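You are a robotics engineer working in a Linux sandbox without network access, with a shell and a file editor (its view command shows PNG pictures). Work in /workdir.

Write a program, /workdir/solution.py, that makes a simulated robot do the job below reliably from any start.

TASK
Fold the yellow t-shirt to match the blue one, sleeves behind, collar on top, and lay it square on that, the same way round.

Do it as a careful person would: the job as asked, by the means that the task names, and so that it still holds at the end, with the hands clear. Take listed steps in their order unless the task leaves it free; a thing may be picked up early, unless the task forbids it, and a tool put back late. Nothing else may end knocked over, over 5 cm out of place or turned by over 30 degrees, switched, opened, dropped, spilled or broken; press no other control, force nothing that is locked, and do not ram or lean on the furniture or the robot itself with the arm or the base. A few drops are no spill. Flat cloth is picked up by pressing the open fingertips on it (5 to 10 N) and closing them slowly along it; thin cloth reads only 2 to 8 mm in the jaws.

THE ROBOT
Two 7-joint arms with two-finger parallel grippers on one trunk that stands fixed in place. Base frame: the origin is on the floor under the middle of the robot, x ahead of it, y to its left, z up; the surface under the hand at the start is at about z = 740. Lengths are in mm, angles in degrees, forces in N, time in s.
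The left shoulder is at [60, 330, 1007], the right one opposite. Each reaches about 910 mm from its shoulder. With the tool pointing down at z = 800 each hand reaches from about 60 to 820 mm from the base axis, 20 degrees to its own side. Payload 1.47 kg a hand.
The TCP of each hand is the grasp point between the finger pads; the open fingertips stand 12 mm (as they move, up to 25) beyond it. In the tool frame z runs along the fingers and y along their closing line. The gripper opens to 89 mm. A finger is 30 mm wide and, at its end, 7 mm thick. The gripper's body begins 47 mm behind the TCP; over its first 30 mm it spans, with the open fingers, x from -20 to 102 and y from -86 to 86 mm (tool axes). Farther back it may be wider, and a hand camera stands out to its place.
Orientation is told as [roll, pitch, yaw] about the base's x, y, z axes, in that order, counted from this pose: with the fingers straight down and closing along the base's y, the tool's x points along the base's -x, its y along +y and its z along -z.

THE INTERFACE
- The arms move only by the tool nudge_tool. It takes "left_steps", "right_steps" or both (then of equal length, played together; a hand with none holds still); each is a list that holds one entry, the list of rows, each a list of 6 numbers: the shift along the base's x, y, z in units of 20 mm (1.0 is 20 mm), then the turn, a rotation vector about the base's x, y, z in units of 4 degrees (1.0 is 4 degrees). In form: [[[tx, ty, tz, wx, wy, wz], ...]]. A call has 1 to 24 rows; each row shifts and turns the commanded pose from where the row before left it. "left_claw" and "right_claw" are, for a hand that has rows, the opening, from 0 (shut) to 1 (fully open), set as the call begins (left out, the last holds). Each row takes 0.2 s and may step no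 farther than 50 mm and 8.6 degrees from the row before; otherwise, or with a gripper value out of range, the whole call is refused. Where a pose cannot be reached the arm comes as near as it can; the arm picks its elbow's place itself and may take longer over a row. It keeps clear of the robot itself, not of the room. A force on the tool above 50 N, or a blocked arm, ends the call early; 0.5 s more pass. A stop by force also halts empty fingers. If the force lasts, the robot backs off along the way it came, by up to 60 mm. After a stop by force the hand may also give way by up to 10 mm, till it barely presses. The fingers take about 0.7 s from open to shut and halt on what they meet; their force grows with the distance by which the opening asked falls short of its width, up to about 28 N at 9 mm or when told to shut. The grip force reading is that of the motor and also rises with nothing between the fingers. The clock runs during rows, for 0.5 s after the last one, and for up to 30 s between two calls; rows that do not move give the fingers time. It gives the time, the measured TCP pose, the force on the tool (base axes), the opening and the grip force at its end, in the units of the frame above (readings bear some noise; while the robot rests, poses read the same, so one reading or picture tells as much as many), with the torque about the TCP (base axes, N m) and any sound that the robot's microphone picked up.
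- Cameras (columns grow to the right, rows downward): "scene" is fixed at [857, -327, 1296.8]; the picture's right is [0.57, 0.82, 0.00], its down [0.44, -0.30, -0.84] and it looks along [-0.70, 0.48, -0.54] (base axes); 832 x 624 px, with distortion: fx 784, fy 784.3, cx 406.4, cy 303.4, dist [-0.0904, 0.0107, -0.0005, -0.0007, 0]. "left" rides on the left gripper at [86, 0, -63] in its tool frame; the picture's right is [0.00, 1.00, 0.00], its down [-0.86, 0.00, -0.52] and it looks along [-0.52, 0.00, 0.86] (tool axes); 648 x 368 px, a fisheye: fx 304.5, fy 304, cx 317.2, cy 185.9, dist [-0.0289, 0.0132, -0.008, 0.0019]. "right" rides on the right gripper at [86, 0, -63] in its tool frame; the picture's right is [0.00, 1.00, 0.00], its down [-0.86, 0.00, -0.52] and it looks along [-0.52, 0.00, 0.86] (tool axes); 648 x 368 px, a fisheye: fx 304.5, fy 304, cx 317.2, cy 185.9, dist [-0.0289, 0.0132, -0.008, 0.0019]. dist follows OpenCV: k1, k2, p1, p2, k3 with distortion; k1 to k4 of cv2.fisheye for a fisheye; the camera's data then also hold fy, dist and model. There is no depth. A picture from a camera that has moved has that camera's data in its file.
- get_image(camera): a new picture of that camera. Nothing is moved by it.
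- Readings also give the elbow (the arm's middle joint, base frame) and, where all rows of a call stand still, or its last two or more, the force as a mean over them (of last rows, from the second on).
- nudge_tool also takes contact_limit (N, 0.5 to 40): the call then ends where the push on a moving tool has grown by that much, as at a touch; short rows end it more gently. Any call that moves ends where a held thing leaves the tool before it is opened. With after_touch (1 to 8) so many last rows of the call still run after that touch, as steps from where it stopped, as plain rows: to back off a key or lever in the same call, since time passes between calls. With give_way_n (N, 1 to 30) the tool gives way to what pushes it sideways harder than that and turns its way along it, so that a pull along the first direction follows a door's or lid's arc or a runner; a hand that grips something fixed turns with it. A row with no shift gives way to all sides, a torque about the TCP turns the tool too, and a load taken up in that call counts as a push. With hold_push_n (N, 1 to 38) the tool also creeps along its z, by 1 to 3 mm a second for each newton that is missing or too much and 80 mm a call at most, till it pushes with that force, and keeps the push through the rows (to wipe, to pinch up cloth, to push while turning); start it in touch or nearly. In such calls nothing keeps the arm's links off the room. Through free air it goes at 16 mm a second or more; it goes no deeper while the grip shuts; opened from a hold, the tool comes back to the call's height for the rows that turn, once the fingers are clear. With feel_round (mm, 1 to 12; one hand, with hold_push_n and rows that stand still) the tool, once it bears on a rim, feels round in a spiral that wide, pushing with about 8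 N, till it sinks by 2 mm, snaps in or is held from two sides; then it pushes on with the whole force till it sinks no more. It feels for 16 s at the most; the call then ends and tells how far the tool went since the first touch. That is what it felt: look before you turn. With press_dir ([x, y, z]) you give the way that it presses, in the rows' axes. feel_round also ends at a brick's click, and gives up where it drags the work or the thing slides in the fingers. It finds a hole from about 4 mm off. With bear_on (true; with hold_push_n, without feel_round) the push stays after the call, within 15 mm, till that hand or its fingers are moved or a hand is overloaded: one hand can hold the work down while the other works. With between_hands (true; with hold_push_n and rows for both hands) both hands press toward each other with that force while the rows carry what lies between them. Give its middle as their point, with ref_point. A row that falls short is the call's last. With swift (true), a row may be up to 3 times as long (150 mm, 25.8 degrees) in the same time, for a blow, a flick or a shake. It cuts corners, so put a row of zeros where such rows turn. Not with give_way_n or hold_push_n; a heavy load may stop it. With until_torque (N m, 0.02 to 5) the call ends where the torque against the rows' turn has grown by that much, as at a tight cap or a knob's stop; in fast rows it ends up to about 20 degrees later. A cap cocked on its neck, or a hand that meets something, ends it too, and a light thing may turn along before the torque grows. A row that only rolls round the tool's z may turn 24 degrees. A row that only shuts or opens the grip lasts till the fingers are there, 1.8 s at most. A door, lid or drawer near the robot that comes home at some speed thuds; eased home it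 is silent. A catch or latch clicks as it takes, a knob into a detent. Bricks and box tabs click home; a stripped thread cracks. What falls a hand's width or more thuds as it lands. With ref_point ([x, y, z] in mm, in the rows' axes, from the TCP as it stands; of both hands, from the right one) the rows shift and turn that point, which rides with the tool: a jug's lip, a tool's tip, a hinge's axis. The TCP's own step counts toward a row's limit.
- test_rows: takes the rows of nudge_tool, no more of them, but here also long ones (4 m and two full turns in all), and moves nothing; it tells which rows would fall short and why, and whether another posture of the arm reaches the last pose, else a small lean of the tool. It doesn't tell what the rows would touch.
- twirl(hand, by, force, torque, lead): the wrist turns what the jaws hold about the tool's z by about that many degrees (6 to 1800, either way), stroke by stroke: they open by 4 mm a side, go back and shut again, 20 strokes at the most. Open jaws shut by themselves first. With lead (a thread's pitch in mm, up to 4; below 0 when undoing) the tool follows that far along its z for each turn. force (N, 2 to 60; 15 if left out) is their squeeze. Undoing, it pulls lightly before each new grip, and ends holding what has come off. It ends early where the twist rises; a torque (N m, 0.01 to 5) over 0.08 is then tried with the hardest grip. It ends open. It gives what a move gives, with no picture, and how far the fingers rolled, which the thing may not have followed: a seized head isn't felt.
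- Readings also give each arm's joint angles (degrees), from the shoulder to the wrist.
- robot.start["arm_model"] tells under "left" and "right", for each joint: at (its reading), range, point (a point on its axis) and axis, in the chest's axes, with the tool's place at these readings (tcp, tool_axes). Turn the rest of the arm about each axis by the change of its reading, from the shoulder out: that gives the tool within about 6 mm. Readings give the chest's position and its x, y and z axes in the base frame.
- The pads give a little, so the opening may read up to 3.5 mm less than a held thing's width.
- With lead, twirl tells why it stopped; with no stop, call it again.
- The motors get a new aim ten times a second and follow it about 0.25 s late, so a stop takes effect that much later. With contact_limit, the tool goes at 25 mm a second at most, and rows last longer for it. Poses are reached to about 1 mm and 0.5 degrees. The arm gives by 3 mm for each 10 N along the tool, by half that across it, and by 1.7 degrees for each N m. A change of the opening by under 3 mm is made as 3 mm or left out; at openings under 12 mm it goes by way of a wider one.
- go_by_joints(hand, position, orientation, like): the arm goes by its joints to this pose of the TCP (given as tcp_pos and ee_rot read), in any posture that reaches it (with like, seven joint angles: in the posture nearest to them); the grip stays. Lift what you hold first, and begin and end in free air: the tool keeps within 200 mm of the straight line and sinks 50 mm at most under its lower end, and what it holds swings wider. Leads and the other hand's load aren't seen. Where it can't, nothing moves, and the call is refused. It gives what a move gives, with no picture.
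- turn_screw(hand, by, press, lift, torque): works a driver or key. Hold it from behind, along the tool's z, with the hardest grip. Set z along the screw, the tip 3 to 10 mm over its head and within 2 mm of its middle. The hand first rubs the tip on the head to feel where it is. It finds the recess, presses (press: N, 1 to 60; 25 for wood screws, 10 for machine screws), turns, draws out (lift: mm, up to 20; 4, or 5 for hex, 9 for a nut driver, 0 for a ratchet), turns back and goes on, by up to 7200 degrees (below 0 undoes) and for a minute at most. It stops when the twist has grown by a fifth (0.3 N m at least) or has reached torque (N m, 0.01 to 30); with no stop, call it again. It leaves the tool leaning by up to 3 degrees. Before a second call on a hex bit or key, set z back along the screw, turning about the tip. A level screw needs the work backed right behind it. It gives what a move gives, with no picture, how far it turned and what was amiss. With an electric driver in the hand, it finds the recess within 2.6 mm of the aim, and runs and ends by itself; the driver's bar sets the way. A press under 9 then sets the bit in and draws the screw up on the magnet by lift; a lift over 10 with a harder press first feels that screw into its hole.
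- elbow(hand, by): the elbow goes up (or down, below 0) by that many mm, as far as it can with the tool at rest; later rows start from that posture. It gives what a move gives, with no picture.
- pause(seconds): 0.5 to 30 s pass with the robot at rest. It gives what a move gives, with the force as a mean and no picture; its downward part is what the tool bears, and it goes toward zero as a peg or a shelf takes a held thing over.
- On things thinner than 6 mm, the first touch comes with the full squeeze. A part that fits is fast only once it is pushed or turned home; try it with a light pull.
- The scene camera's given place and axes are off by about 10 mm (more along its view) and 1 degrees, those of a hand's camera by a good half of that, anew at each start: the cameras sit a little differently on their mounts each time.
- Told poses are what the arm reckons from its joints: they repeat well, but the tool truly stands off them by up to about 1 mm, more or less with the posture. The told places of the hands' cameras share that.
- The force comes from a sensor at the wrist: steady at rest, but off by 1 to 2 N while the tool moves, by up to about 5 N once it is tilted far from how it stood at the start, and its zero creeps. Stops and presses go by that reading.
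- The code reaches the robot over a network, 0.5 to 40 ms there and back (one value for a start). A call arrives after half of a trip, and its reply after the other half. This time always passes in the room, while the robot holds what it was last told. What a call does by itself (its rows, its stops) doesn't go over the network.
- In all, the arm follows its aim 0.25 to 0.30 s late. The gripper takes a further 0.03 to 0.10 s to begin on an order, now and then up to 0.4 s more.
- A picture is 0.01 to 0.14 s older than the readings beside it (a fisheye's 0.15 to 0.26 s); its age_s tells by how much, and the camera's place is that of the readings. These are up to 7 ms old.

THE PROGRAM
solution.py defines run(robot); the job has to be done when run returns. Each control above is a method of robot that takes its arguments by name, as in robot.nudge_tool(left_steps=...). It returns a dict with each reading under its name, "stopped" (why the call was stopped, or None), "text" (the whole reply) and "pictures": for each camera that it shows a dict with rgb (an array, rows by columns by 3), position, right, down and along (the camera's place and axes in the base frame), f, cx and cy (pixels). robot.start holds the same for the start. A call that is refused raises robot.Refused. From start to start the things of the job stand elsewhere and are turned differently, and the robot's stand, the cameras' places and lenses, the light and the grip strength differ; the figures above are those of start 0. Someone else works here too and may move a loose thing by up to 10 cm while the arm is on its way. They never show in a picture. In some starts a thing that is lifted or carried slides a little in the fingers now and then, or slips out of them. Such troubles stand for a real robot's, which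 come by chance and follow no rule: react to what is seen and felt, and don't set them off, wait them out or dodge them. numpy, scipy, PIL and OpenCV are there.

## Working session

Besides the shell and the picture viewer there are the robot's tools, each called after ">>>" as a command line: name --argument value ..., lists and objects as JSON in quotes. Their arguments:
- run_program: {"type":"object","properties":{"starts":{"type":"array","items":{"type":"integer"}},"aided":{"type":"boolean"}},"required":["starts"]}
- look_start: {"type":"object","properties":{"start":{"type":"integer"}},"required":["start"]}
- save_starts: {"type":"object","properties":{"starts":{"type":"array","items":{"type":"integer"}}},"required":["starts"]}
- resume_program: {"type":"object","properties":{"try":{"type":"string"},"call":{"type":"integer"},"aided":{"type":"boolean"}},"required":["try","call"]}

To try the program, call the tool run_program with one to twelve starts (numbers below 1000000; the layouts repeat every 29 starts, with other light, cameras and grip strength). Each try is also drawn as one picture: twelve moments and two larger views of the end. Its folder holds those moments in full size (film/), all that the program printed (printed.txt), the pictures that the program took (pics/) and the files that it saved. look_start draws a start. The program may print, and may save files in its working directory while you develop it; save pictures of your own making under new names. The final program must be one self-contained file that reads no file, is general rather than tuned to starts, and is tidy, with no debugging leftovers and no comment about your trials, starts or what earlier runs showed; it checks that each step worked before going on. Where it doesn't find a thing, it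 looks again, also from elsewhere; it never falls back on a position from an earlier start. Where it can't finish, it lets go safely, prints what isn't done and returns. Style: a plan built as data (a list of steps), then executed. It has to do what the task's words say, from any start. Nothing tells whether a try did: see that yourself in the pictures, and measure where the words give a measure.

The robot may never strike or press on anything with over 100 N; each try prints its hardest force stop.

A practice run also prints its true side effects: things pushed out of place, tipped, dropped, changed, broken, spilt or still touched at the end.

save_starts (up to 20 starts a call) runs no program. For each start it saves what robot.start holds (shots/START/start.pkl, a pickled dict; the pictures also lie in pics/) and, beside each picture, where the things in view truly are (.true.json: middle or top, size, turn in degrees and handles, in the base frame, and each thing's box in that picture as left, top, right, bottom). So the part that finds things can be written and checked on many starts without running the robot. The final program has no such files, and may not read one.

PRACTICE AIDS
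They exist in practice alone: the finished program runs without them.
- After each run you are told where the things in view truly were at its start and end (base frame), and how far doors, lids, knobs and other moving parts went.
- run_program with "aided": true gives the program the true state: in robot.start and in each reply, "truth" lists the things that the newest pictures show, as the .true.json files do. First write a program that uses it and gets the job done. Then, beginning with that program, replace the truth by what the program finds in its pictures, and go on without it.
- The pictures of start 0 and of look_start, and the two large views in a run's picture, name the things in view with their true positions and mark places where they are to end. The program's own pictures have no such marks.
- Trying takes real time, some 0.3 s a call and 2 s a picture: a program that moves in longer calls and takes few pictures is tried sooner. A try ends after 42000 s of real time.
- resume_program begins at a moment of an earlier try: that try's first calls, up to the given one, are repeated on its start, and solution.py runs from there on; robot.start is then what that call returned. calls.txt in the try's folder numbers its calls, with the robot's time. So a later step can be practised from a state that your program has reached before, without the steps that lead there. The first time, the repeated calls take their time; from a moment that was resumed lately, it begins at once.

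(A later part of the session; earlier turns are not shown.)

```bash
cd /workdir && cat parts/2_vision.py
```

```text
# ------------------------------------------------------------------ seeing
# Pictures are resampled onto a level grid: rows run along x, columns along y.

CELL = 1.5
GRID = np.stack(np.meshgrid(np.arange(130, 1040, CELL), np.arange(-700, 850, CELL),
                            indexing="ij"), -1).astype(np.float32)
Overhead = namedtuple("Overhead", "rgb seen red green")   # red, green: log R/G, log G/B


def to_place(cells):
    return GRID[0, 0] + np.asarray(cells, float) * CELL


def to_cell(places):
    return (np.asarray(places) - GRID[0, 0]) / CELL


def disc(radius):
    return cv2.getStructuringElement(cv2.MORPH_ELLIPSE, (2 * int(radius / CELL) + 1,) * 2)


def filled(polygon):
    cells = np.round(to_cell(polygon)[:, ::-1]).astype(np.int32)
    return cv2.fillPoly(np.zeros(GRID.shape[:2], np.uint8), [cells], 1) > 0


def largest_outline(mask):
    """The outline of the largest patch, as places 2 mm apart, or None."""
    mask = cv2.morphologyEx(mask.astype(np.uint8), cv2.MORPH_OPEN, disc(3))
    mask = cv2.morphologyEx(mask, cv2.MORPH_CLOSE, disc(4.5))
    contours = cv2.findContours(mask, cv2.RETR_EXTERNAL, cv2.CHAIN_APPROX_NONE)[0]
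    contour = max(contours, key=cv2.contourArea, default=None)
    if contour is None or cv2.contourArea(contour) * CELL ** 2 < 8000:
        return None
    line = ndimage.gaussian_filter1d(to_place(contour[:, 0, ::-1]), 1.5, axis=0, mode="wrap")
    return resampled(line, 2.0)


def resampled(polygon, spacing):
    closed = np.vstack([polygon, polygon[:1]])
    run = np.r_[0, np.cumsum(norm(np.diff(closed, axis=0)))]
    return np.c_[tuple(np.interp(np.arange(0, run[-1], spacing), run, part) for part in closed.T)]


def camera_axes(picture):
    return np.array([picture["right"], picture["down"], picture["along"]]).T


def overhead(picture, height):
    """What a hand's camera shows of the level at this height, without its open fingers."""
    offset = np.dstack([GRID, np.full(GRID.shape[:2], height)]) - picture["position"]
    x, y, z = np.moveaxis((offset @ camera_axes(picture)).astype(np.float32), -1, 0)
    radius = np.hypot(x, y) + 1e-6
    angle = np.arctan2(radius, z)
    scale = angle * np.polyval(np.r_[picture["dist"][::-1], 1], angle ** 2) / radius
    column = (picture["f"] * x * scale + picture["cx"]).astype(np.float32)
    row = (picture["fy"] * y * scale + picture["cy"]).astype(np.float32)
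    rows, columns = picture["rgb"].shape[:2]
    middle = np.abs(column - columns / 2)
    below = row - 0.62 * rows
    fingers = (below > 0) & (middle > 85 - 0.1 * below) & (middle < 170 + 1.2 * below)
    seen = (angle < 1.0) & (row > 1) & (row < rows - 2) & (middle < columns / 2 - 2) & ~fingers
    rgb = cv2.remap(picture["rgb"], column, row, cv2.INTER_LINEAR).astype(np.float32)
    logs = np.log(cv2.GaussianBlur(rgb, (0, 0), 0.8) + 4)
    return Overhead(rgb, seen, logs[..., 0] - logs[..., 1], logs[..., 1] - logs[..., 2])


def matching_places(first, second, half=12, search=24):
    """Pairs of cells that show the same patch in two (texture, seen) views."""
    (a, seen_a), (b, seen_b), edge = first, second, half + search
    both = (seen_a & seen_b).astype(np.uint8)
    both[:edge] = both[-edge:] = both[:, :edge] = both[:, -edge:] = 0
    features = cv2.goodFeaturesToTrack(a[..., 0].copy(), 90, 0.01, 10, mask=both, blockSize=11)
    for j, i in [] if features is None else features.reshape(-1, 2).astype(int):
        score = cv2.matchTemplate(b[i - edge:i + edge + 1, j - edge:j + edge + 1],
                                  a[i - half:i + half + 1, j - half:j + half + 1],
                                  cv2.TM_CCOEFF_NORMED)
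        m, n = np.unravel_index(score.argmax(), score.shape)
        best = score[m, n]
        if best < 0.8 or not (0 < m < 2 * search and 0 < n < 2 * search):
            continue
        peak = [(low - high) / (2 * (low + high - 2 * best) - 1e-9)
                for low, _, high in (score[m - 1:m + 2, n], score[m, n - 1:n + 2])]
        score[max(m - 3, 0):m + 4, max(n - 3, 0):n + 4] = -1
        if score.max() < best - 0.06:
            yield (i, j), (i + m - search + peak[0], j + n - search + peak[1])


def mount_errors(pictures, height=TABLE + 15):
    """How each camera truly sits: the shift and turn that make matching rays meet."""
    views = []
    for picture in pictures:
        view = overhead(picture, height)
        logs = np.log(cv2.GaussianBlur(view.rgb, (0, 0), 1) + 12)
        views.append((logs - cv2.GaussianBlur(logs, (0, 0), 10),
                      cv2.erode(view.seen.astype(np.uint8), disc(22)) > 0))
    matches = [((a, b), cells) for a in range(len(views)) for b in range(a)
               for cells in matching_places(views[a], views[b])]
    if len(matches) < 60:
        raise Mishap("the pictures have too little in common")
    shots, cells = (np.array(part) for part in zip(*matches))
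    eyes = np.array([picture["position"] for picture in pictures])[shots]
    axes = np.array([camera_axes(picture) for picture in pictures])[shots]
    owner = np.array([HANDS.index(picture["hand"]) for picture in pictures])[shots]
    rays = np.dstack([to_place(cells), np.full(shots.shape, height)]) - eyes
    rays = np.einsum("nsji,nsj->nsi", axes, rays)
    usual = np.array([4, 4, 4] + [np.radians(0.5)] * 3)

    def gaps(errors):
        errors = errors.reshape(2, 6) * usual
        turns = Rotation.from_rotvec(errors[:, 3:]).as_matrix()[owner]
        starts = eyes + np.einsum("nsij,nsj->nsi", axes, errors[owner, :3])
        ways = np.einsum("nsij,nsj->nsi", axes @ turns, rays)
        across = np.cross(ways[:, 0], ways[:, 1])
        return np.sum((starts[:, 1] - starts[:, 0]) * across, 1) / (norm(across) + 1e-9)

    errors = np.zeros(12)
    for scale in (6, 2, 1):
        errors = least_squares(lambda e: np.r_[gaps(e) / scale, e], errors, loss="cauchy").x
    return dict(zip(HANDS, errors.reshape(2, 6) * usual))


def corrected(picture, error):
    axes = camera_axes(picture)
    right, down, along = (axes @ Rotation.from_rotvec(error[3:]).as_matrix()).T
    return {**picture, "position": picture["position"] + axes @ error[:3],
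            "right": right, "down": down, "along": along}


def agreed(masks, views, share):
    """Where more than this share of the views that see a cell have it in their mask."""
    votes = sum((mask & view.seen).astype(int) for mask, view in zip(masks, views))
    return votes > share * sum(view.seen.astype(int) for view in views)


def all_in_view(pictures, places):
    seen = np.any([overhead(picture, TABLE).seen for picture in pictures], axis=0)
    return cv2.erode(seen.astype(np.uint8), disc(9))[tuple(to_cell(places).astype(int).T)].all()


def is_yellow(view, tint):
    return (view.green - tint[1] > 0.48) & (view.red - tint[0] > 0.1)


def is_blue(view, tint):
    return view.green - tint[1] < -0.08


def is_print(view, tint):
    return (view.red - tint[0] > 0.7) & (view.green - tint[1] < 0.45)


def table_bounds(views, tints):
    """The near, far, right and left edges of the table."""
    top = agreed([(np.abs(view.red - tint[0]) < 0.12) & (np.abs(view.green - tint[1]) < 0.12)
                  for view, tint in zip(views, tints)], views, 0.5)
    outline = largest_outline(cv2.morphologyEx(top.astype(np.uint8), cv2.MORPH_OPEN, disc(15)))
    if outline is None:
        raise Mishap("the table is not to be seen")
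    top = filled(cv2.convexHull(outline.astype(np.float32))[:, 0])
    rows, columns = (np.flatnonzero(count > 0.55 * count.max()) for count in (top.sum(1), top.sum(0)))
    (near, right), (far, left) = to_place([(rows[0], columns[0]), (rows[-1], columns[-1])])
    return near, far, right, left


def box_of(outline, toward):
    """The frame and size (length, width) of a boxy outline, its axis nearest to a bearing."""
    def spread(angle):
        local = Frame(outline.mean(0), angle).local(outline)
        low, high = np.percentile(local, [6, 94], axis=0)
        return np.minimum(np.abs(np.c_[local - low, local - high]).min(1), 6).mean()

    frame = Frame(outline.mean(0), min(toward + np.arange(-40, 40.1, 0.5), key=spread))
    local = frame.local(outline)
    low, high = local.min(0), local.max(0)
    low[1], high[1] = np.percentile(local[:, 1], [8, 92])
    return Frame(frame.at(*(low + high) / 2), frame.angle), high - low


def rectangle(frame, size, margin=0.0):
    corners = np.array([(1, 1), (1, -1), (-1, -1), (-1, 1)]) * (np.asarray(size) / 2 + margin)
    return frame.at(*corners.T)


# ----------------------------------------------------------- reading the shirt
# Half of the spread shirt: (way from the collar end, half width).

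HALF_SHIRT = np.array([(14, 0), (2, 46), (22, 72), (46, 122), (80, 182), (170, 195),
                       (180, 154), (428, 156), (428, 0)], float)
LENGTH, HEM = 428.0, 312.0
SHIRT = resampled(np.vstack([HALF_SHIRT, HALF_SHIRT[-2:0:-1] * [1, -1]]), 8.0)
IS_COLLAR = SHIRT[:, 0] < 25
IS_SLEEVE = (SHIRT[:, 0] >= 25) & (SHIRT[:, 0] < 200)
IS_SIDE = (SHIRT[:, 0] >= 200) & (SHIRT[:, 0] < LENGTH - 35)
Corner = namedtuple("Corner", "place outward angle")


class Cloth:
    """The yellow shirt as seen from above."""

    def __init__(self, outline, print_mask):
        self.outline = outline
        self.mask = filled(outline)
        self.middle = to_place(ndimage.center_of_mass(self.mask))
        self.area = self.mask.sum() * CELL ** 2
        self.print = print_mask & self.mask
        self.face_up = self.print.sum() * CELL ** 2 > 120
        inside, outside = (cv2.distanceTransform(part.astype(np.uint8), cv2.DIST_L2, 5)
                           for part in (self.mask, ~self.mask))
        self.depths = (inside - outside) * CELL

    def depth(self, places):
        """How far places lie inside the outline."""
        return ndimage.map_coordinates(self.depths, to_cell(places).T, order=1, mode="nearest")

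    def corners(self, arm=14):
        line = self.outline
        back, on = np.roll(line, arm, 0) - line, np.roll(line, -arm, 0) - line
        angles = np.degrees(np.arccos(np.clip(np.sum(back * on, 1) / norm(back) / norm(on), -1, 1)))
        angles[self.depth(line + (back + on) / 2) < 0] = 180
        sharpest = ndimage.minimum_filter1d(angles, 2 * arm + 1, mode="wrap") == angles
        return [Corner(line[i], bearing(-back[i] - on[i]), angles[i])
                for i in np.flatnonzero(sharpest & (angles < 165))]

    def fitted(self, frame, points, weights):
        """The frame nearby in which these points lie best on the outline, and their misses."""
        def misses(shift):
            return self.depth(Frame(frame.origin + shift[:2], frame.angle + shift[2]).at(*points.T))

        shift = least_squares(lambda shift: misses(shift) * weights, np.full(3, 0.5), loss="soft_l1",
                              f_scale=3, diff_step=0.05, max_nfev=30).x
        return Frame(frame.origin + shift[:2], wrap(frame.angle + shift[2])), misses(shift)

    def as_spread(self):
        """The frame (collar end, toward the hem) of the best fitting spread shirt, and its misses."""
        weights = np.where(IS_COLLAR | IS_SIDE, 1.0, 0.08)
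        guesses = [Frame(self.middle - unit(angle) * 0.55 * LENGTH, angle) for angle in range(0, 360, 10)]
        guesses.sort(key=lambda frame: np.abs(self.depth(frame.at(*SHIRT.T)) * weights).mean())
        return min((self.fitted(frame, SHIRT, weights) for frame in guesses[:6]),
                   key=lambda fit: np.abs(fit[1] * weights).mean())

    def unlike_hem(self, corners):
        """Under 1 for a straight edge of the hem's length, with straight sides about square to it."""
        frame, span = between(*(corner.place for corner in corners))
        if not 0.8 < span / HEM < 1.1 or frame.local(self.middle)[0] > -60:
            return np.inf
        bow = self.lengths(frame.moved(-60), np.linspace(30 - span / 2, span / 2 - 30, 15)) - 60
        alongs = np.arange(-135, -20, 10)
        widths = np.transpose([self.widths(frame, alongs, side) for side in (1, -1)])
        slopes, ends = np.polyfit(alongs, widths, 1)
        kinks = widths - ends - np.outer(alongs, slopes)
        return np.abs(np.r_[bow / 26, kinks.ravel() / 8.5, slopes / 0.42, slopes.sum() / 0.42,
                            (ends - span / 2) / 33, (ends.sum() + 7 - HEM) / 36]).max()

    def hem(self):
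        """The hem's corners, if they show; first the left one, as seen from the collar."""
        likely = [two for two in permutations(self.corners(), 2) if self.unlike_hem(two) < 1]
        return min(likely, key=self.unlike_hem, default=())

    def corner_near(self, place):
        near = [corner for corner in self.corners() if norm(corner.place - place) < 60]
        return min(near, key=lambda corner: norm(corner.place - place) + corner.angle / 2, default=None)

    def farthest(self, angle):
        """The corner that stands out most toward a bearing."""
        return max(self.corners(), key=lambda corner: corner.place @ unit(angle) - corner.angle / 4)

    def ends(self):
        """The two corners that lie farthest apart."""
        return max(permutations(self.corners(), 2),
                   key=lambda two: norm(two[0].place - two[1].place))

    def extent(self, start, angle):
        """How far the cloth extends from a place toward a bearing."""
        ways = np.arange(0, 480.0)
        inside = np.flatnonzero(self.depth(Frame(start, angle).at(ways)) > 0)
        return ways[inside[-1]] if len(inside) else 0.0

    def lengths(self, frame, acrosses):
        """How far the cloth extends along a frame's axis, at places beside it."""
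        return np.array([self.extent(frame.at(0, across), frame.angle) for across in acrosses])

    def widths(self, frame, alongs, side):
        """How far the cloth extends to one side of a frame's axis."""
        return np.array([self.extent(frame.at(along), frame.angle + 90 * side) for along in alongs])
```

```bash
cd /workdir && cat parts/3_job.py
```

```text
# ----------------------------------------------------------------- the job

# Views for a first look round: x, y, z, heading and pitch of the left and the right hand.
ROUND = [((560, 330, 1080, 0, 25), (560, -230, 1080, 11, 25)),
         ((540, 300, 1170, -90, 50), (540, -200, 1170, 90, 50)),
         ((430, 260, 1000, -45, 55), (430, -200, 1000, 45, 55)),
         ((620, 250, 1000, -125, 35), (620, -200, 1000, 125, 35)),
         ((520, 200, 1120, 60, 30), (520, -200, 1120, -50, 30))]
INWARD = {"left": -90, "right": 90}
ARC = [(0.08, 0.11), (0.28, 0.27), (0.52, 0.32), (0.8, 0.22), (1, 0)]   # of a fold: way, rise
FLAP_GRIPS = np.array([120, LENGTH - 35])      # from the collar end: sleeve, hem corner
TUCK = np.array([1, 13])                       # folded in farther there, as the folds spring back
TAKEN_UP = 11.0                                # by how much a fold falls short of midway
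REFOLD = 21.0                                  # how far lifting the packet moves its fold
OVERSIZE = np.array([14, 13])                  # of a matching shirt's outline over the pile's blue top
TOUCHDOWN = 120                                # from the pile's middle to where the collar is to land
PINCH_REACH, HIGH_REACH = 845.0, 897.0


def pitched(point, z, heading, pitch, slack=LOOSE):
    return aim(point, z, heading, unit(heading) * pitch, slack)


def abreast(frame, span, z, headings, pitch=0, trail=0):
    """Aims for both hands, side by side on a frame's cross axis, headings counted from its axis."""
    return {hand: aim(frame.at(0, SIDE[hand] * span / 2), z, frame.angle + headings[hand],
                      unit(frame.angle + headings[hand]) * pitch + unit(frame.angle) * trail)
            for hand in HANDS}


def splayed(angle):
    return {hand: -angle * SIDE[hand] for hand in HANDS}


class Job:
    """What is known of the table, and the steps of the job."""

    def __init__(self, robot):
        self.robot = robot
        self.arms = Arms(robot)
        self.errors = {hand: np.zeros(6) for hand in HANDS}
        self.work, self.laid, self.free_edge = None, [], 0
        self.flings = self.lays = self.stacks = self.misses = 0

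    # Looking

    def photograph(self, aims):
        self.arms.move([aims], claw=1, settle=2)
        return [corrected({**self.robot.get_image(camera=hand)["pictures"][hand], "hand": hand},
                          self.errors[hand]) for hand in aims]

    def look_round(self, shift=0):
        """Learn how the cameras sit, and find the table, the pile and the shirt."""
        self.errors = {hand: np.zeros(6) for hand in HANDS}
        self.arms.rest()
        pictures = [picture for views in ROUND for picture in self.photograph(
            {hand: pitched((x, y + shift), *rest) for hand, (x, y, *rest) in zip(HANDS, views)})]
        self.arms.rest()
        self.errors = mount_errors(pictures)
        pictures = [corrected(picture, self.errors[picture["hand"]]) for picture in pictures]
        views = [overhead(picture, TABLE) for picture in pictures]
        core = filled(rectangle(Frame(np.array([550, 50]), 0), (300, 600)))
        colours = [np.dstack([view.red, view.green])[view.seen & core] for view in views]
        self.tints = {hand: np.median(np.vstack(colours[first::2]), axis=0)
                      for first, hand in enumerate(HANDS)}
        self.near, far, right, self.left = table_bounds(
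            views, [self.tints[picture["hand"]] for picture in pictures])
        self.arms.wall = far
        self.table = filled(np.array([(self.near - 90, right), (far, right), (far, self.left),
                                      (self.near - 90, self.left)]))
        heap = self.cloth_in(pictures, TABLE + 15, 0.5)
        blue = largest_outline(self.mask_of(pictures, PILE_TOP, 0.5, is_blue))
        if blue is None or heap is None:
            raise Mishap("the shirts are not both to be seen")
        self.pile, self.pile_size = Frame(blue.mean(0), 0), None
        if not self.find_pile():
            raise Mishap("the blue shirt is not to be seen")
        self.work = self.work_place()
        self.survey(heap.middle)

    def mask_of(self, pictures, height, share, *tests):
        views = [overhead(picture, height) for picture in pictures]
        masks = [np.any([test(view, self.tints[picture["hand"]]) for test in tests], axis=0)
                 for view, picture in zip(views, pictures)]
        return agreed(masks, views, share) & self.table

    def cloth_in(self, pictures, height, share):
        outline = largest_outline(self.mask_of(pictures, height, share, is_yellow, is_print))
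        if outline is None:
            return None
        return Cloth(outline, self.mask_of(pictures, height, 0.3, is_print))

    def survey(self, centre):
        """Find the yellow shirt from above; look again where it is not wholly in view."""
        pictures = []
        for attempt in range(5):
            frame = Frame(np.clip(centre, [440, -300], [600, 420]), 0)
            self.arms.rest()
            pictures += self.photograph(abreast(frame, 580 if pictures else 360,
                                                1100 + 15 * attempt, INWARD, 34))
            self.arms.rest()
            cloth = self.cloth_in(pictures, TABLE + 5, 0.9)
            if cloth is not None and self.gap_to_pile(cloth.middle) == 0:
                cloth = self.cloth_in(pictures, PILE_TOP + 12, 0.9)
            if cloth is None:
                centre, pictures = (550, (-200, 300)[attempt % 2]), []
                continue
            self.cloth, centre = cloth, cloth.middle
            if len(pictures) > 2:
                return
            if abs(np.clip(centre[1], -300, 420) - frame.origin[1]) > 90:
                pictures = []
            elif all_in_view(pictures, cloth.outline):
                return
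        raise Mishap("the yellow shirt is not to be seen")

    def look_down(self, place, z=1020):
        hand = "left" if place[1] > 0 else "right"
        outward = azimuth(hand, place)
        pictures = self.photograph({hand: pitched(place - 85 * unit(outward), z, outward, 31)})
        self.arms.rest()
        return pictures

    def find_pile(self):
        """Note the blue shirt's middle and the way to its collar; say whether all of it shows."""
        place = self.pile.origin
        for z in (1020, 1060, 1100):
            pictures = self.look_down(place, z)
            outline = largest_outline(self.mask_of(pictures, PILE_TOP - 6, 0, is_blue, is_print))
            if outline is None:
                continue
            before, place = place, outline.mean(0)
            apple = self.mask_of(pictures, PILE_TOP - 6, 0, is_print) & filled(outline)
            if norm(place - before) > 45 or not apple.any():
                continue
            pile, size = box_of(outline, bearing(place - to_place(ndimage.center_of_mass(apple))))
            if self.pile_size is None:
                self.pile_size = size
            if np.abs(size - self.pile_size).max() < 12:
                self.pile = pile
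                return True
        return False

    def gap_to_pile(self, places):
        return norm(np.maximum(np.abs(self.pile.local(places)) - self.pile_size / 2, 0)).min()

    def work_place(self):
        """The frame (collar end, toward the hem) of a free place that both hands reach best."""
        def cost(frame):
            shirt = frame.at(*np.vstack([SHIRT, SHIRT * [1, 0]]).T)
            faults = np.maximum([35 - self.gap_to_pile(shirt), self.near - 5 - shirt[:, 0].min(),
                                 shirt[:, 1].max() + 20 - self.left], 0)
            strains = [np.clip(reach("right", frame.at(120, 190)) - 760, 0, 90) * 0.5,
                       self.near + 28 - frame.origin[0]]
            for hand, wish in abreast(frame.moved(LENGTH - 10), 100, TABLE, splayed(62), 35).items():
                strains += [arm_shape(hand, wish)[0] - LONGEST + 10,
                            (reach(hand, wish) - PINCH_REACH + 15) * 2.5,
                            reach(hand, frame.at(LENGTH - 35, 150 * SIDE[hand])) - 770,
                            (320 - reach(hand, frame.at(0, 50 * SIDE[hand]))) * 0.6]
            return (300 * faults @ faults + np.sum(np.maximum(strains, 0) ** 2)
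                    + 5 * frame.angle ** 2 + 0.02 * frame.origin[1] ** 2)

        return min((Frame(np.array([x, y]), angle) for x, y, angle in
                    product(self.near + np.arange(-5, 125, 15), range(-160, 520, 20), range(-30, 16, 5))), key=cost)

    # Holding

    def take(self, points, headings, opening, pitch=0):
        """Pinch the cloth at a point for each hand."""
        aims = {hand: pitched(point, PILE_TOP if self.gap_to_pile(point) < 28 else TABLE,
                              headings[hand], pitch, PINCHING) for hand, point in points.items()}
        self.misses += 1
        self.arms.pinch(self.arms.hover(aims, opening))
        self.misses = 0

    def grips(self):
        """The frame between the two hands, and their span."""
        poses = self.arms.poses()
        return between(*(poses[hand][:3] for hand in HANDS))

    def let_go(self):
        """Lay whatever hangs in the hands down on the free part of the table, and open them."""
        held = [hand for hand in self.arms.holding if self.arms.reading[hand + "_grip_width"] > 0.9]
        self.arms.holding = ()
        poses = self.arms.poses()
        z = max((poses[hand][2] for hand in held), default=TABLE)
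        if z > TABLE + 120:
            with suppress(Mishap):
                self.arms.move([abreast(self.work.moved(along), 260, height, INWARD)
                                for along, height in [(60, z), (340, TABLE + 25)]])
        self.arms.holding = HANDS
        self.arms.release(0.5)

    # Spreading

    def hang(self, station, headings, z):
        """Lift what both hands hold, turn it to a frame, and draw it taut; give the hands' span."""
        poses = self.arms.poses()
        frame, span = self.grips()
        count = int(abs(station.angle - frame.angle) // 30) + 1
        path = [{hand: raised(pose, 110) for hand, pose in poses.items()}]
        for part in np.arange(1, count + 1) / count:
            now = Frame(*(old + (new - old) * part for old, new in zip(frame, station)))
            turned = {hand: (poses[hand][3] - frame.angle) * (1 - part) + headings[hand] * part
                      for hand in HANDS}
            path.append(abreast(now, span, 850 + (z - 850) * part, turned))
        self.arms.move(path)
        self.arms.move([abreast(station, span + 260, z, headings)], step=10, contact_limit=3)
        return self.grips()[1] - 6

    def inside(self, corner):
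        """Where to pinch a corner: farther in after empty pinches."""
        return corner.place - (17 + 9 * min(self.misses, 3)) * unit(corner.outward)

    def out_of_reach(self, corners):
        """The hands that cannot get at their corner, each with the place to pinch it."""
        points = dict(zip(HANDS, map(self.inside, corners)))
        return {hand: point for hand, point in points.items() if reach(hand, point) > PINCH_REACH + 15}

    def corners_to_shake(self):
        """A corner for each hand: what hung lowest is free of folds, so go on from there."""
        cloth = self.cloth
        corners = cloth.ends()
        if self.flings % 6:
            lowest = cloth.farthest(self.free_edge)
            side = np.sign(Frame(cloth.middle, self.free_edge).local(lowest.place)[1])
            other = cloth.farthest(self.free_edge + side * (-55 if self.flings % 2 else 115))
            if norm(lowest.place - other.place) > 150:
                corners = lowest, other
        return sorted(corners, key=lambda corner: -corner.place @ unit(80))

    def fetch(self, hand, point):
        """Have the other hand pinch a point and draw it to where this hand can reach it."""
        helper = HANDS[hand == "left"]
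        place = self.work.at(140, 110 * SIDE[hand])
        self.take({helper: point}, {helper: azimuth(helper, point)}, 0.45)
        self.arms.move([{helper: aim(spot, z, azimuth(helper, spot))}
                        for spot, z in [(point, 900), (place, 900), (place, TABLE + 25)]])
        self.arms.release(0.4)

    def fling(self, corners):
        """Take two corners, shake the shirt out and lay it down, face down if that can be told."""
        points = dict(zip(HANDS, map(self.inside, corners)))
        frame = between(*points.values())[0]
        way = 1 if (frame.local(self.cloth.middle)[0] > 50) != self.cloth.face_up else -1
        angle = np.clip(frame.angle, -55, 55)
        self.take(points, {hand: angle + INWARD[hand] for hand in HANDS}, 0.45)
        line = self.work.moved(215, 50)
        span = self.hang(line.moved(way * -120), INWARD, 1220)
        while self.gap_to_pile(line.at(-way * np.arange(100, 240, 20), -span / 2)) < 55:
            line = line.moved(0, 10)
        swing = [(160, 1160), (70, 950), (-150, 800)]
        self.arms.move([abreast(line.moved(way * x), span, z, INWARD, 30) for x, z in swing],
                       step=145, swift=True)
        self.arms.move([abreast(line.moved(way * -200), span, TABLE + 20, INWARD, 15)])
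        self.arms.release(0.4)
        self.free_edge = line.angle + (0 if way > 0 else 180)

    def take_hem(self, corners, turn, ends_ahead):
        """Pinch the hem's corners across their diagonals; give the headings to lay them with."""
        points = dict(zip(HANDS, map(self.inside, corners)))
        frame = between(*points.values())[0]
        ahead = frame.local(self.cloth.middle)[0] > 0
        first, last = {}, {}
        for hand, heading in splayed(135 if ahead else 45).items():
            twist = (90 if ahead else -90) * SIDE[hand] * (ahead != ends_ahead)
            swing = turn - frame.angle + twist
            first[hand] = easiest(hand, points[hand], frame.angle + heading + swing / 2) - swing / 2
            last[hand] = first[hand] - frame.angle + twist
        self.take(points, first, 0.4)
        return last

    def turn_hem(self, corners):
        """Lay the hem down lengthwise, where each hand can take the other's corner."""
        headings = self.take_hem(corners, 90, True)
        y = max(rectangle(self.pile, self.pile_size)[:, 1].max() + 75, -40)
        nearest = max(self.near + 35, 325)
        farthest = max(x for x in range(500, 720, 10)
                       if x == 500 or reach("right", np.array([x, y])) < 790)
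        room = min(farthest - nearest, HEM)
        end = Frame(np.array([nearest + room / 2, y]), 90)
        span = min(self.hang(end.moved(230, turn=-50), headings, 1170), room)
        self.arms.move([abreast(end.moved(along, turn=turn), span, z, headings) for along, turn, z
                        in [(190, -25, 1050), (110, 0, 880), (0, 0, TABLE + 16)]], step=40)
        self.arms.release(0.4)
        self.laid = [end.at(0, side * span / 2) for side in (-1, 1)]

    def lay_by_hem(self, corners):
        """Hang the shirt by its hem and lay it out, the collar first."""
        headings = self.take_hem(corners, self.work.angle, False)
        span = self.hang(self.work.moved(-35), headings, TABLE + LENGTH + 22)
        self.arms.move([abreast(self.work.moved(along), span, TABLE + height, headings)
                        for along, height in [(LENGTH - 62, 35), (LENGTH - 37, 10)]], step=40)
        self.arms.release(0.4)
        self.laid = [self.work.at(LENGTH - 10, side * HEM / 2) for side in (1, -1)]

    def spread(self):
        """One move toward a shirt that lies flat and face down, its collar toward the robot."""
        cloth, laid, self.laid = self.cloth, self.laid, []
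        self.find_pile()
        self.work = self.work_place()
        hem = [cloth.corner_near(place) for place in laid]
        if not hem or None in hem:
            hem = cloth.hem()
        hem = hem[::-1] if cloth.face_up else hem
        crossed = hem and abs(between(hem[0].place, hem[1].place)[0].angle) > 115
        hem = hem[::-1] if crossed else hem
        if hem and self.lays < 4 and not self.out_of_reach(hem):
            self.flings, self.lays = 0, self.lays + 1
            return self.turn_hem(hem) if crossed else self.lay_by_hem(hem)
        corners = self.corners_to_shake()
        flings, self.flings, self.lays = self.flings, 0, 0
        for hand, point in self.out_of_reach(corners).items():
            return self.fetch(hand, point)
        self.fling(corners)
        self.flings = flings + 1

    def is_spread(self):
        cloth = self.cloth
        frame, misses = cloth.as_spread()
        sleeves = [cloth.widths(frame, range(70, 180, 10), side).max() for side in (1, -1)]
        lengths = cloth.lengths(frame, (-120, 0, 120))
        self.note("spread", frame=frame, collar=np.abs(misses[IS_COLLAR]).max(), side=np.abs(misses[IS_SIDE]).max(), sleeves=sleeves, end=lengths)
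        self.shirt = frame
        return (not cloth.face_up and np.abs(misses[IS_COLLAR | IS_SIDE]).max() < 19
                and min(sleeves) > 176 and (np.abs(lengths - LENGTH) < [23, 16, 23]).all()
                and norm(frame.origin - self.work.origin) < 60
                and abs(wrap(frame.angle - self.work.angle)) < 15)

    # Folding

    def half_widths(self, alongs):
        """How far the folded sides are to lie from the middle line."""
        return self.pile_size[1] / 2 - np.interp(alongs, FLAP_GRIPS, TUCK)

    def fold_over(self, ways, headings, height, pitch=0, trail=0):
        """Pinch an edge and carry it over in a low arc; the fingers end trailing by an angle."""
        self.laid = []
        self.take({hand: start for hand, (start, _) in ways.items()}, headings, 0.36, pitch)
        poses = self.arms.poses()
        path = [{} for _ in ARC]
        for hand, (start, end) in ways.items():
            pose, travel = poses[hand], end - start
            way, outward = bearing(travel), azimuth(hand, end)
            mirrored = np.clip(pose[3] + 2 * wrap(way + 90 - pose[3], 180), outward - 130, outward + 130)
            for aims, (part, rise) in zip(path, ARC):
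                heading = pose[3] + (mirrored - pose[3]) * part
                aims[hand] = aim(pose[:2] + travel * part, TABLE + height + rise * norm(travel), heading,
                                 unit(heading) * pitch - unit(way) * trail * part, (20, 25, 12))
        self.arms.move(path, step=30)
        self.arms.release(0.3)

    def flap_way(self, side, along, fold, shift=0):
        """Where to pinch a side's edge, and where to lay that for a fold so far from the middle."""
        edge = self.cloth.widths(self.shirt, [along], side)[0] - 13 - 6 * min(self.misses, 3)
        return (self.shirt.at(along, side * edge),
                self.shirt.at(along + shift, side * (2 * (fold + TAKEN_UP) - edge)))

    def fold_flap(self, ways):
        self.fold_over(ways, dict.fromkeys(ways, self.shirt.angle), 20, trail=35)

    def fold_side(self, side, *folded):
        """Fold a sleeve and the hem corner behind it over the back: at once, or else in turn."""
        folds = self.half_widths(FLAP_GRIPS)
        for other in folded:
            folds += 0.3 * (folds + 1 - self.cloth.widths(self.shirt, FLAP_GRIPS, other))
        sleeve, corner = (self.flap_way(side, *place) for place in zip(FLAP_GRIPS, folds))

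        def stretch(hands, crossing=0):
            farthest = max(reach(hand, place) for hand, way in zip(hands, (sleeve, corner)) for place in way)
            return farthest + crossing * (SIDE[hands[1]] != side)

        pairs = [hands for hands in permutations(HANDS) if stretch(hands, 50) < PINCH_REACH - 15]
        if pairs:
            hands = min(pairs, key=lambda hands: stretch(hands, 20))
            return self.fold_flap(dict(zip(hands, (sleeve, corner))))
        hand = min(HANDS, key=lambda hand: stretch([hand] * 2))
        self.fold_flap({hand: corner})
        self.survey(self.shirt.at(LENGTH / 2))
        # The corner has drawn the sleeve after it, so the sleeve is laid back toward the collar.
        self.fold_flap({hand: self.flap_way(side, FLAP_GRIPS[0] + 15, folds[0] - 7, -42)})

    def is_folded(self, *sides):
        """Whether just these sides are folded in, straight and to the right width."""
        shape, weights = SHIRT.copy(), np.where(IS_COLLAR | IS_SIDE, 1.0, 0.08)
        judged = IS_COLLAR | IS_SIDE
        for side in sides:
            shape[:, 1] = side * np.minimum(side * shape[:, 1], self.half_widths(shape[:, 0]))
            judged = judged | (IS_SLEEVE & (side * shape[:, 1] > 0))
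        frame = Frame(self.cloth.middle - unit(self.shirt.angle) * 0.52 * LENGTH, self.shirt.angle)
        frame, misses = self.cloth.fitted(frame, shape, weights)
        length = self.cloth.extent(frame.origin, frame.angle)
        self.note("folded", frame=frame, left=self.cloth.widths(frame, range(50, 420, 50), 1), right=self.cloth.widths(frame, range(50, 420, 50), -1), collar=np.abs(misses[IS_COLLAR]).max(), worst=np.abs(misses[judged]).max(), end=length)
        if np.abs(misses[judged]).max() > 20 or abs(length - LENGTH) > 25:
            return False
        self.shirt = frame
        return True

    def first_fold(self):
        """From the collar end to where the hem is folded up."""
        return self.pile_size[0] + OVERSIZE[0] - REFOLD

    def fold_hem(self):
        """Take the hem, through body and flaps, and fold it up past the collar."""
        frame, ways = self.shirt, {}
        depth = 11 + 6 * min(self.misses, 3)
        middle = np.mean([side * self.cloth.widths(frame, [LENGTH - 40], side) for side in (1, -1)])
        for hand, side in SIDE.items():
            across = middle + side * 52
            ways[hand] = (frame.at(self.cloth.lengths(frame, [across])[0] - depth, across),
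                          frame.at(2 * (self.first_fold() + TAKEN_UP) - (LENGTH + 4 - depth), side * 52))
        headings = {hand: frame.angle + turn for hand, turn in splayed(75).items()}
        self.fold_over(ways, headings, 25, pitch=35)

    def is_packet(self):
        """Whether the shirt lies folded in half, square, and with its fold where it belongs."""
        box, size = box_of(self.cloth.outline, self.shirt.angle)
        frame = Frame(box.at(box.local(self.shirt.origin)[0]), box.angle)
        folds = self.cloth.lengths(frame, (-55, 0, 55))
        widths = np.array([self.cloth.widths(frame, range(40, 170, 40), side) for side in (1, -1)])
        self.note("packet", frame=box, size=size, local=self.shirt.local(box.origin), fold=folds, widths=widths, hem=[100 - self.cloth.extent(frame.at(100, a), frame.angle + 180) for a in (-60, 0, 60)])
        self.fold = frame.moved(np.median(folds))
        return (np.abs(folds - self.first_fold()).max() < 20
                and abs(wrap(box.angle - self.shirt.angle)) < 10
                and np.abs(widths - self.half_widths(0)).max() < 22)

    # Stacking

    def lift_packet(self, length):
        """Pinch the packet just inside its fold and lift it till it hangs free."""
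        grip = self.fold.moved(-17 - 4 * min(self.misses, 2))
        self.take({hand: grip.at(0, side * 65) for hand, side in SIDE.items()},
                  {hand: grip.angle + INWARD[hand] for hand in HANDS}, 0.38, 35)
        thin = [hand for hand in HANDS if self.arms.reading[hand + "_grip_width"] < 5]
        if thin:
            self.arms.pinch_more(thin, 0.38)
        span = self.grips()[1] + 1
        self.arms.move([abreast(grip.moved(along), span, TABLE + height, INWARD, 35) for along, height
                        in [(-15, 78), (-60, 168), (-95, 250), (-80, length + 82)]], step=35)

    def lay_on_pile(self, length):
        """Set the hanging collar down at the pile's far end and draw the packet over the pile."""
        span = self.grips()[1]

        def over(along, height, trail=0):
            return abreast(self.pile.moved(along), span, PILE_TOP + height, INWARD, 35, trail)

        # Where the hands cannot get over the pile's far end, the collar is swung out to it.
        far = max(along for along in range(0, TOUCHDOWN + 1, 3) if along == 0 or max(
            reach(hand, wish) for hand, wish in over(along, 0).items()) < HIGH_REACH)
        swing = 0.75 * (TOUCHDOWN - far)
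        self.arms.move([over(far - 2 * swing, length + rise) for rise in (42, 19)], settle=2)
        self.arms.move([over(far - swing, length + 19), over(far, length + 4),
                        over(far - 30 + 0.55 * swing, length - 42 - 0.25 * swing)], step=75, swift=True)
        end = 38 - length / 2
        self.arms.move([over(end + 103, 128), over(end + 42, 75, 10), over(end, 28, 25)], step=25)
        self.stacks += 1
        self.arms.release(0.3, np.r_[-37 * unit(self.pile.angle), 3])

    def stack(self):
        """Lift the packet by its fold and turn it over onto the pile."""
        if not self.find_pile():
            raise Mishap("the blue shirt is not to be seen")
        length = self.shirt.local(self.fold.origin)[0] + REFOLD + 5
        self.lift_packet(length)
        self.lay_on_pile(length)

    def untidiness(self, cloth):
        """The worst fault of the shirt on the pile, as a share of what is allowed."""
        local = self.pile.local(cloth.outline)
        edges = np.array([local.max(0), -local.min(0)]) - (self.pile_size + OVERSIZE) / 2
        alongs = np.linspace(local[:, 0].min() + 28, local[:, 0].max() - 55, 30)
        left, right = (cloth.widths(self.pile, alongs, side) for side in (1, -1))
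        jutting = max(np.max(side - np.linspace(side[0], side[-1], len(side))) for side in (left, right))
        slant = np.degrees(np.polyfit(alongs, (left - right) / 2, 1)[0])
        self.note("stacked", edges=edges, size=edges.sum(0), jutting=jutting, taper=np.ptp(left + right), turn=slant)
        return max(np.abs(edges).max() / 21, np.abs(edges.sum(0)).max() / 21, jutting / 13,
                   np.ptp(left + right) / 34, abs(slant) / 8)

    def is_stacked(self):
        """Whether the shirt lies on the pile face up, the same way round, square and flush."""
        cloth = self.cloth_in(self.look_down(self.pile.origin, 1060), PILE_TOP + 12, 0)
        return (cloth is not None and cloth.face_up
                and self.pile.local(to_place(ndimage.center_of_mass(cloth.print)))[0] < 0
                and self.untidiness(cloth) < min(0.92 + 0.08 * self.stacks, 1.3))

    def note(self, *args, **facts):
        pass
```

```bash
cd /workdir && cat parts/4_plan.py; cat build.py; cat tools/mk.py; cat tools/ed.py; cat xp.py; ls tools; cat /tmp/st2.py
```

```text
# ---------------------------------------------------------------- the plan

Step = namedtuple("Step", "name action check sides", defaults=[()])
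PLAN = [
    Step("spread the shirt face down", Job.spread, Job.is_spread),
    Step("fold one side in", Job.fold_side, Job.is_folded, (1,)),
    Step("fold the other side in", Job.fold_side, Job.is_folded, (-1, 1)),
    Step("fold the hem up", Job.fold_hem, Job.is_packet),
    Step("lay the shirt on the pile", Job.stack, Job.is_stacked),
]
MOST_MOVES = 48


def attempt(job, stage):
    """Try one step of the plan and look; give the number of steps that then stand done."""
    step = PLAN[stage]
    try:
        step.action(job, *step.sides)
    except (Mishap, job.robot.Refused) as trouble:
        print(f"{step.name}: {trouble}")
        job.let_go()
    job.survey(job.work.at(LENGTH / 2))
    for done in range(stage + 1, max(stage - 1, 0), -1):
        if PLAN[done - 1].check(job, *PLAN[done - 1].sides):
            return done
    return 0


def get_bearings(job):
    """Look round, from other places if need be."""
    for shift in (0, 80, -80):
        try:
            return job.look_round(shift)
        except Mishap as trouble:
            print(f"look round: {trouble}")
    raise Mishap("the things of the job were not found")


def run(robot):
    job, stage = Job(robot), 0
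    try:
        get_bearings(job)
        for _ in range(MOST_MOVES):
            stage = attempt(job, stage)
            if stage == len(PLAN):
                print("The yellow shirt lies folded on the blue one.")
                return
    except (Mishap, robot.Refused) as trouble:
        print(f"Giving up: {trouble}")
        job.arms.stay(HANDS, 3, claw=1)
    print("Not done: " + "; ".join(step.name for step in PLAN[stage:]))
import glob
src='\n\n'.join(open(f).read().rstrip('\n')+'\n' for f in sorted(glob.glob('/workdir/parts/[0-9]_*.py')))
open('/workdir/main.py','w').write(src)
"""mk.py dev [moves] -> one-file solution.py with logging;  mk.py final -> tidy solution.py"""
import sys, re, subprocess
subprocess.run(['python3','/workdir/build.py'])
src=open('/workdir/main.py').read()
if sys.argv[1]=='final':
    src=src.replace('\n    def note(self, *args, **facts):\n        pass\n','')
    src=''.join(l for l in src.splitlines(True) if 'self.note(' not in l)
else:
    dev=open('/workdir/dev.py').read().split('from main import *\n')[1].split('def variant')[0]
    dev=dev.replace("f.filename.endswith('main.py')","f.filename.endswith('solution.py') and f.name not in('call','cloth_in')")
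    dev=''.join(l for l in dev.splitlines(True) if 'def load' not in l and "'/workdir/runs/'" not in l)
    src+='\nimport sys, os, time, pickle, traceback\n'+dev+f'''
def run(robot):
    j=Dev(robot); j.p.extra=('stack/lift_packet/move','stack/lay_on_pile/move')
    get_bearings(j); j.say('table',j.near,j.arms.wall,j.left,'pile',np.round(j.pile.origin),round(j.pile.angle),j.pile_size,'work',j.work)
    stage=0
    for k in range({int(sys.argv[2])}):
        stacks=j.stacks; new=attempt(j,stage); j.say('STAGE',stage,'->',new); print(stage,'->',new,end='; ')
        stage=new; j.save(f's{{stage}}_{{k}}')
        if j.stacks>stacks:
            j.photograph({{'left':pitched(j.pile.at(-60,210),900,j.pile.angle-75,70)}})
            if {'True' if len(sys.argv)<4 else 'stage==5'}: break
            j.arms.rest()
'''
open('/workdir/solution.py','w').write(src)
def sub(f,a,b,n=1):
    s=open(f).read(); assert s.count(a)>=1,(f,a); assert n==0 or s.count(a)==n,(f,a,s.count(a)); open(f,'w').write(s.replace(a,b))
M='/workdir/parts/1_motion.py'; V='/workdir/parts/2_vision.py'; J='/workdir/parts/3_job.py'; P='/workdir/parts/4_plan.py'; H='/workdir/parts/0_head.py'
import sys; sys.path.insert(0,'/workdir')
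from dev import *
class X(Dev):
    def peek(s,tag):
        r=s.p.r.get_image(camera='scene'); s.p.n+=1; T=r.get('truth') or []; T=T.get('things',[]) if isinstance(T,dict) else T
        G=s.grips()[0]; z=s.arms.poses()['left'][2]; w=[s.arms.reading[h+'_grip_width'] for h in HANDS]
        for t in T:
            if 'own_corners' in t: print(tag,w,*[','.join(map(str,np.round([*G.local(np.array(o[:2])),o[2]-z]).astype(int))) for o in t['own_corners']+[t['neck']]])
    def grab(s,depth=17,half=58,opening=.38,pitch=35,toe=0):
        grip = s.fold.moved(-depth)
        s.take({hand: grip.at(0, side * half) for hand, side in SIDE.items()},{hand: grip.angle + splayed(90+toe)[hand] for hand in HANDS}, opening, pitch)
        s.length=s.shirt.local(s.fold.origin)[0] + REFOLD + 5
        return grip, s.grips()[1]+1
    def one_hand(s,side,a0=12,a1=0,inset=13,back=30,height=20):
        frame, folds = s.shirt, s.half_widths(FLAP_GRIPS); hand='left'
        edges = s.cloth.widths(frame, FLAP_GRIPS, side) - 13
        starts = frame.at(FLAP_GRIPS, side * edges); ends = frame.at(FLAP_GRIPS+[a0,a1], side * (2 * (folds + TAKEN_UP) - edges))
        s.ends=ends; s.fold_over({hand: starts[0]}, {hand: ends[0]}, dict.fromkeys(HANDS, frame.angle), 20, trail=35)
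        s.show('go1'); s.save('go1')
    def show(s,tag):
        s.survey(s.shirt.at(LENGTH/2)); F=s.shirt; d=pickle.load(open(f'seen{s.k:02d}.pkl','rb'))
        u,w=np.meshgrid(np.arange(460,-20,-1),np.arange(200,-120,-1),indexing='ij'); c=to_cell(F.at(u,w)).astype('f4')
        im=cv2.remap(d['im'],c[...,1],c[...,0],cv2.INTER_CUBIC)[...,0].astype('f4'); md=np.median(im[80:400,150:250]); cv2.imwrite(f'show_{tag}.png',np.clip((im/md-1)*330+150,0,255).astype('u1'))
        T=[l for l in open('log.txt') if 'TRUE' in l and 'yellow' in l]
        if T: print(tag,*[','.join(map(str,np.round([*F.local(np.array(o[:2])),o[2]-740]).astype(int))) for o in eval(T[-1].split('TRUE')[1])['own_corners']])
    def go_on(s,stage,n=6):
        s.p.extra=('stack/lift_packet/move','stack/lay_on_pile/move')
        for k in range(n):
            stacks=s.stacks; new=attempt(s,stage); s.say('STAGE',stage,'->',new); stage=new; s.save(f's{stage}_{k}')
            if s.stacks>stacks:
                s.photograph({'left':pitched(s.pile.at(-60,210),900,s.pile.angle-75,70)}); break
            if stage==0: break
        print(*[l[8:] for l in open('log.txt') if 'NOTE' in l])
callno.py
cam.py
cases.py
corners.py
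ed.py
ev.py
fake.py
final.py
final2.py
flaps.py
hems.py
lay.py
mk.py
montage.py
multi.py
osheet.py
replay.py
seen.py
sheet.py
shows.py
side.py
skew.py
story.py
strips.py
t1.py
t2.py
top.py
tr.py
import sys; sys.path[:0]=['/workdir','/workdir/tools']
from cases import *; from montage import montage
def dips(c):
    g=np.log(c.im[...,:2].astype('f4').mean(2)+4); o=c.outline
    way=np.roll(o,-6,0)-np.roll(o,6,0); inward=way[:,::-1]*[-1,1]/norm(way)[:,None]
    assert np.median(c.depth(o+5*inward))>0
    P=o[:,None]+np.arange(3,31,CELL)[:,None]*inward[:,None]
    v=ndimage.gaussian_filter1d(ndimage.map_coordinates(g,np.moveaxis(to_cell(P),-1,0),order=1),3,axis=0,mode='wrap')
    d=np.minimum(v[:,:-8],v[:,8:])-v[:,4:-4]
    return ndimage.median_filter(d,(21,1),mode='wrap').max(1)
if __name__=='__main__':
  ims=[];N=[];TT=[];FF=[]
  for f,act,n,H in cases():
    if act not in('fling','fetch'): continue
    c=cloth(f); d=dips(c)
    if H is not None and norm(H[0]-H[1])>270 and n==1:
        F,span=between(*H); l=F.local(c.outline); on=(abs(l[:,0])<25)&(abs(l[:,1])<span/2-20); off=abs(l[:,0])>50
        TT.append((np.round(np.percentile(d[on],[15,50])*1000),np.round(np.percentile(d[off],[50,75,90])*1000),f[14:27]))
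    if n==1: continue
    im=np.pad(c.im,((250,250),(250,250),(0,0))); o=c.outline; m=(o.min(0)+o.max(0))/2
    for q in o[d>.014]: cv2.circle(im,px(q+375),3,(255,0,0),-1)
    for k in c.corners(): cv2.circle(im,px(k.place+375),3,(0,255,0),-1)
    if H is not None: [cv2.circle(im,px(k+375),8,(255,255,255),2) for k in H]
    j,i=px(m+375); r=190; ims.append(im[i-r:i+r,j-r:j+r][::-1,::-1,::-1].copy()); N.append(f[14:17]+f[23:-11]+' '+f[-6:-4]+' H'*bool(c.hem()))
  for t in sorted(TT,key=lambda t:t[0][1])[:8]+sorted(TT,key=lambda t:-t[1][2])[:4]: print(t)
  print(len(ims)); montage(ims[-88:],'/tmp/a.png',11,.42,N[-88:])
```

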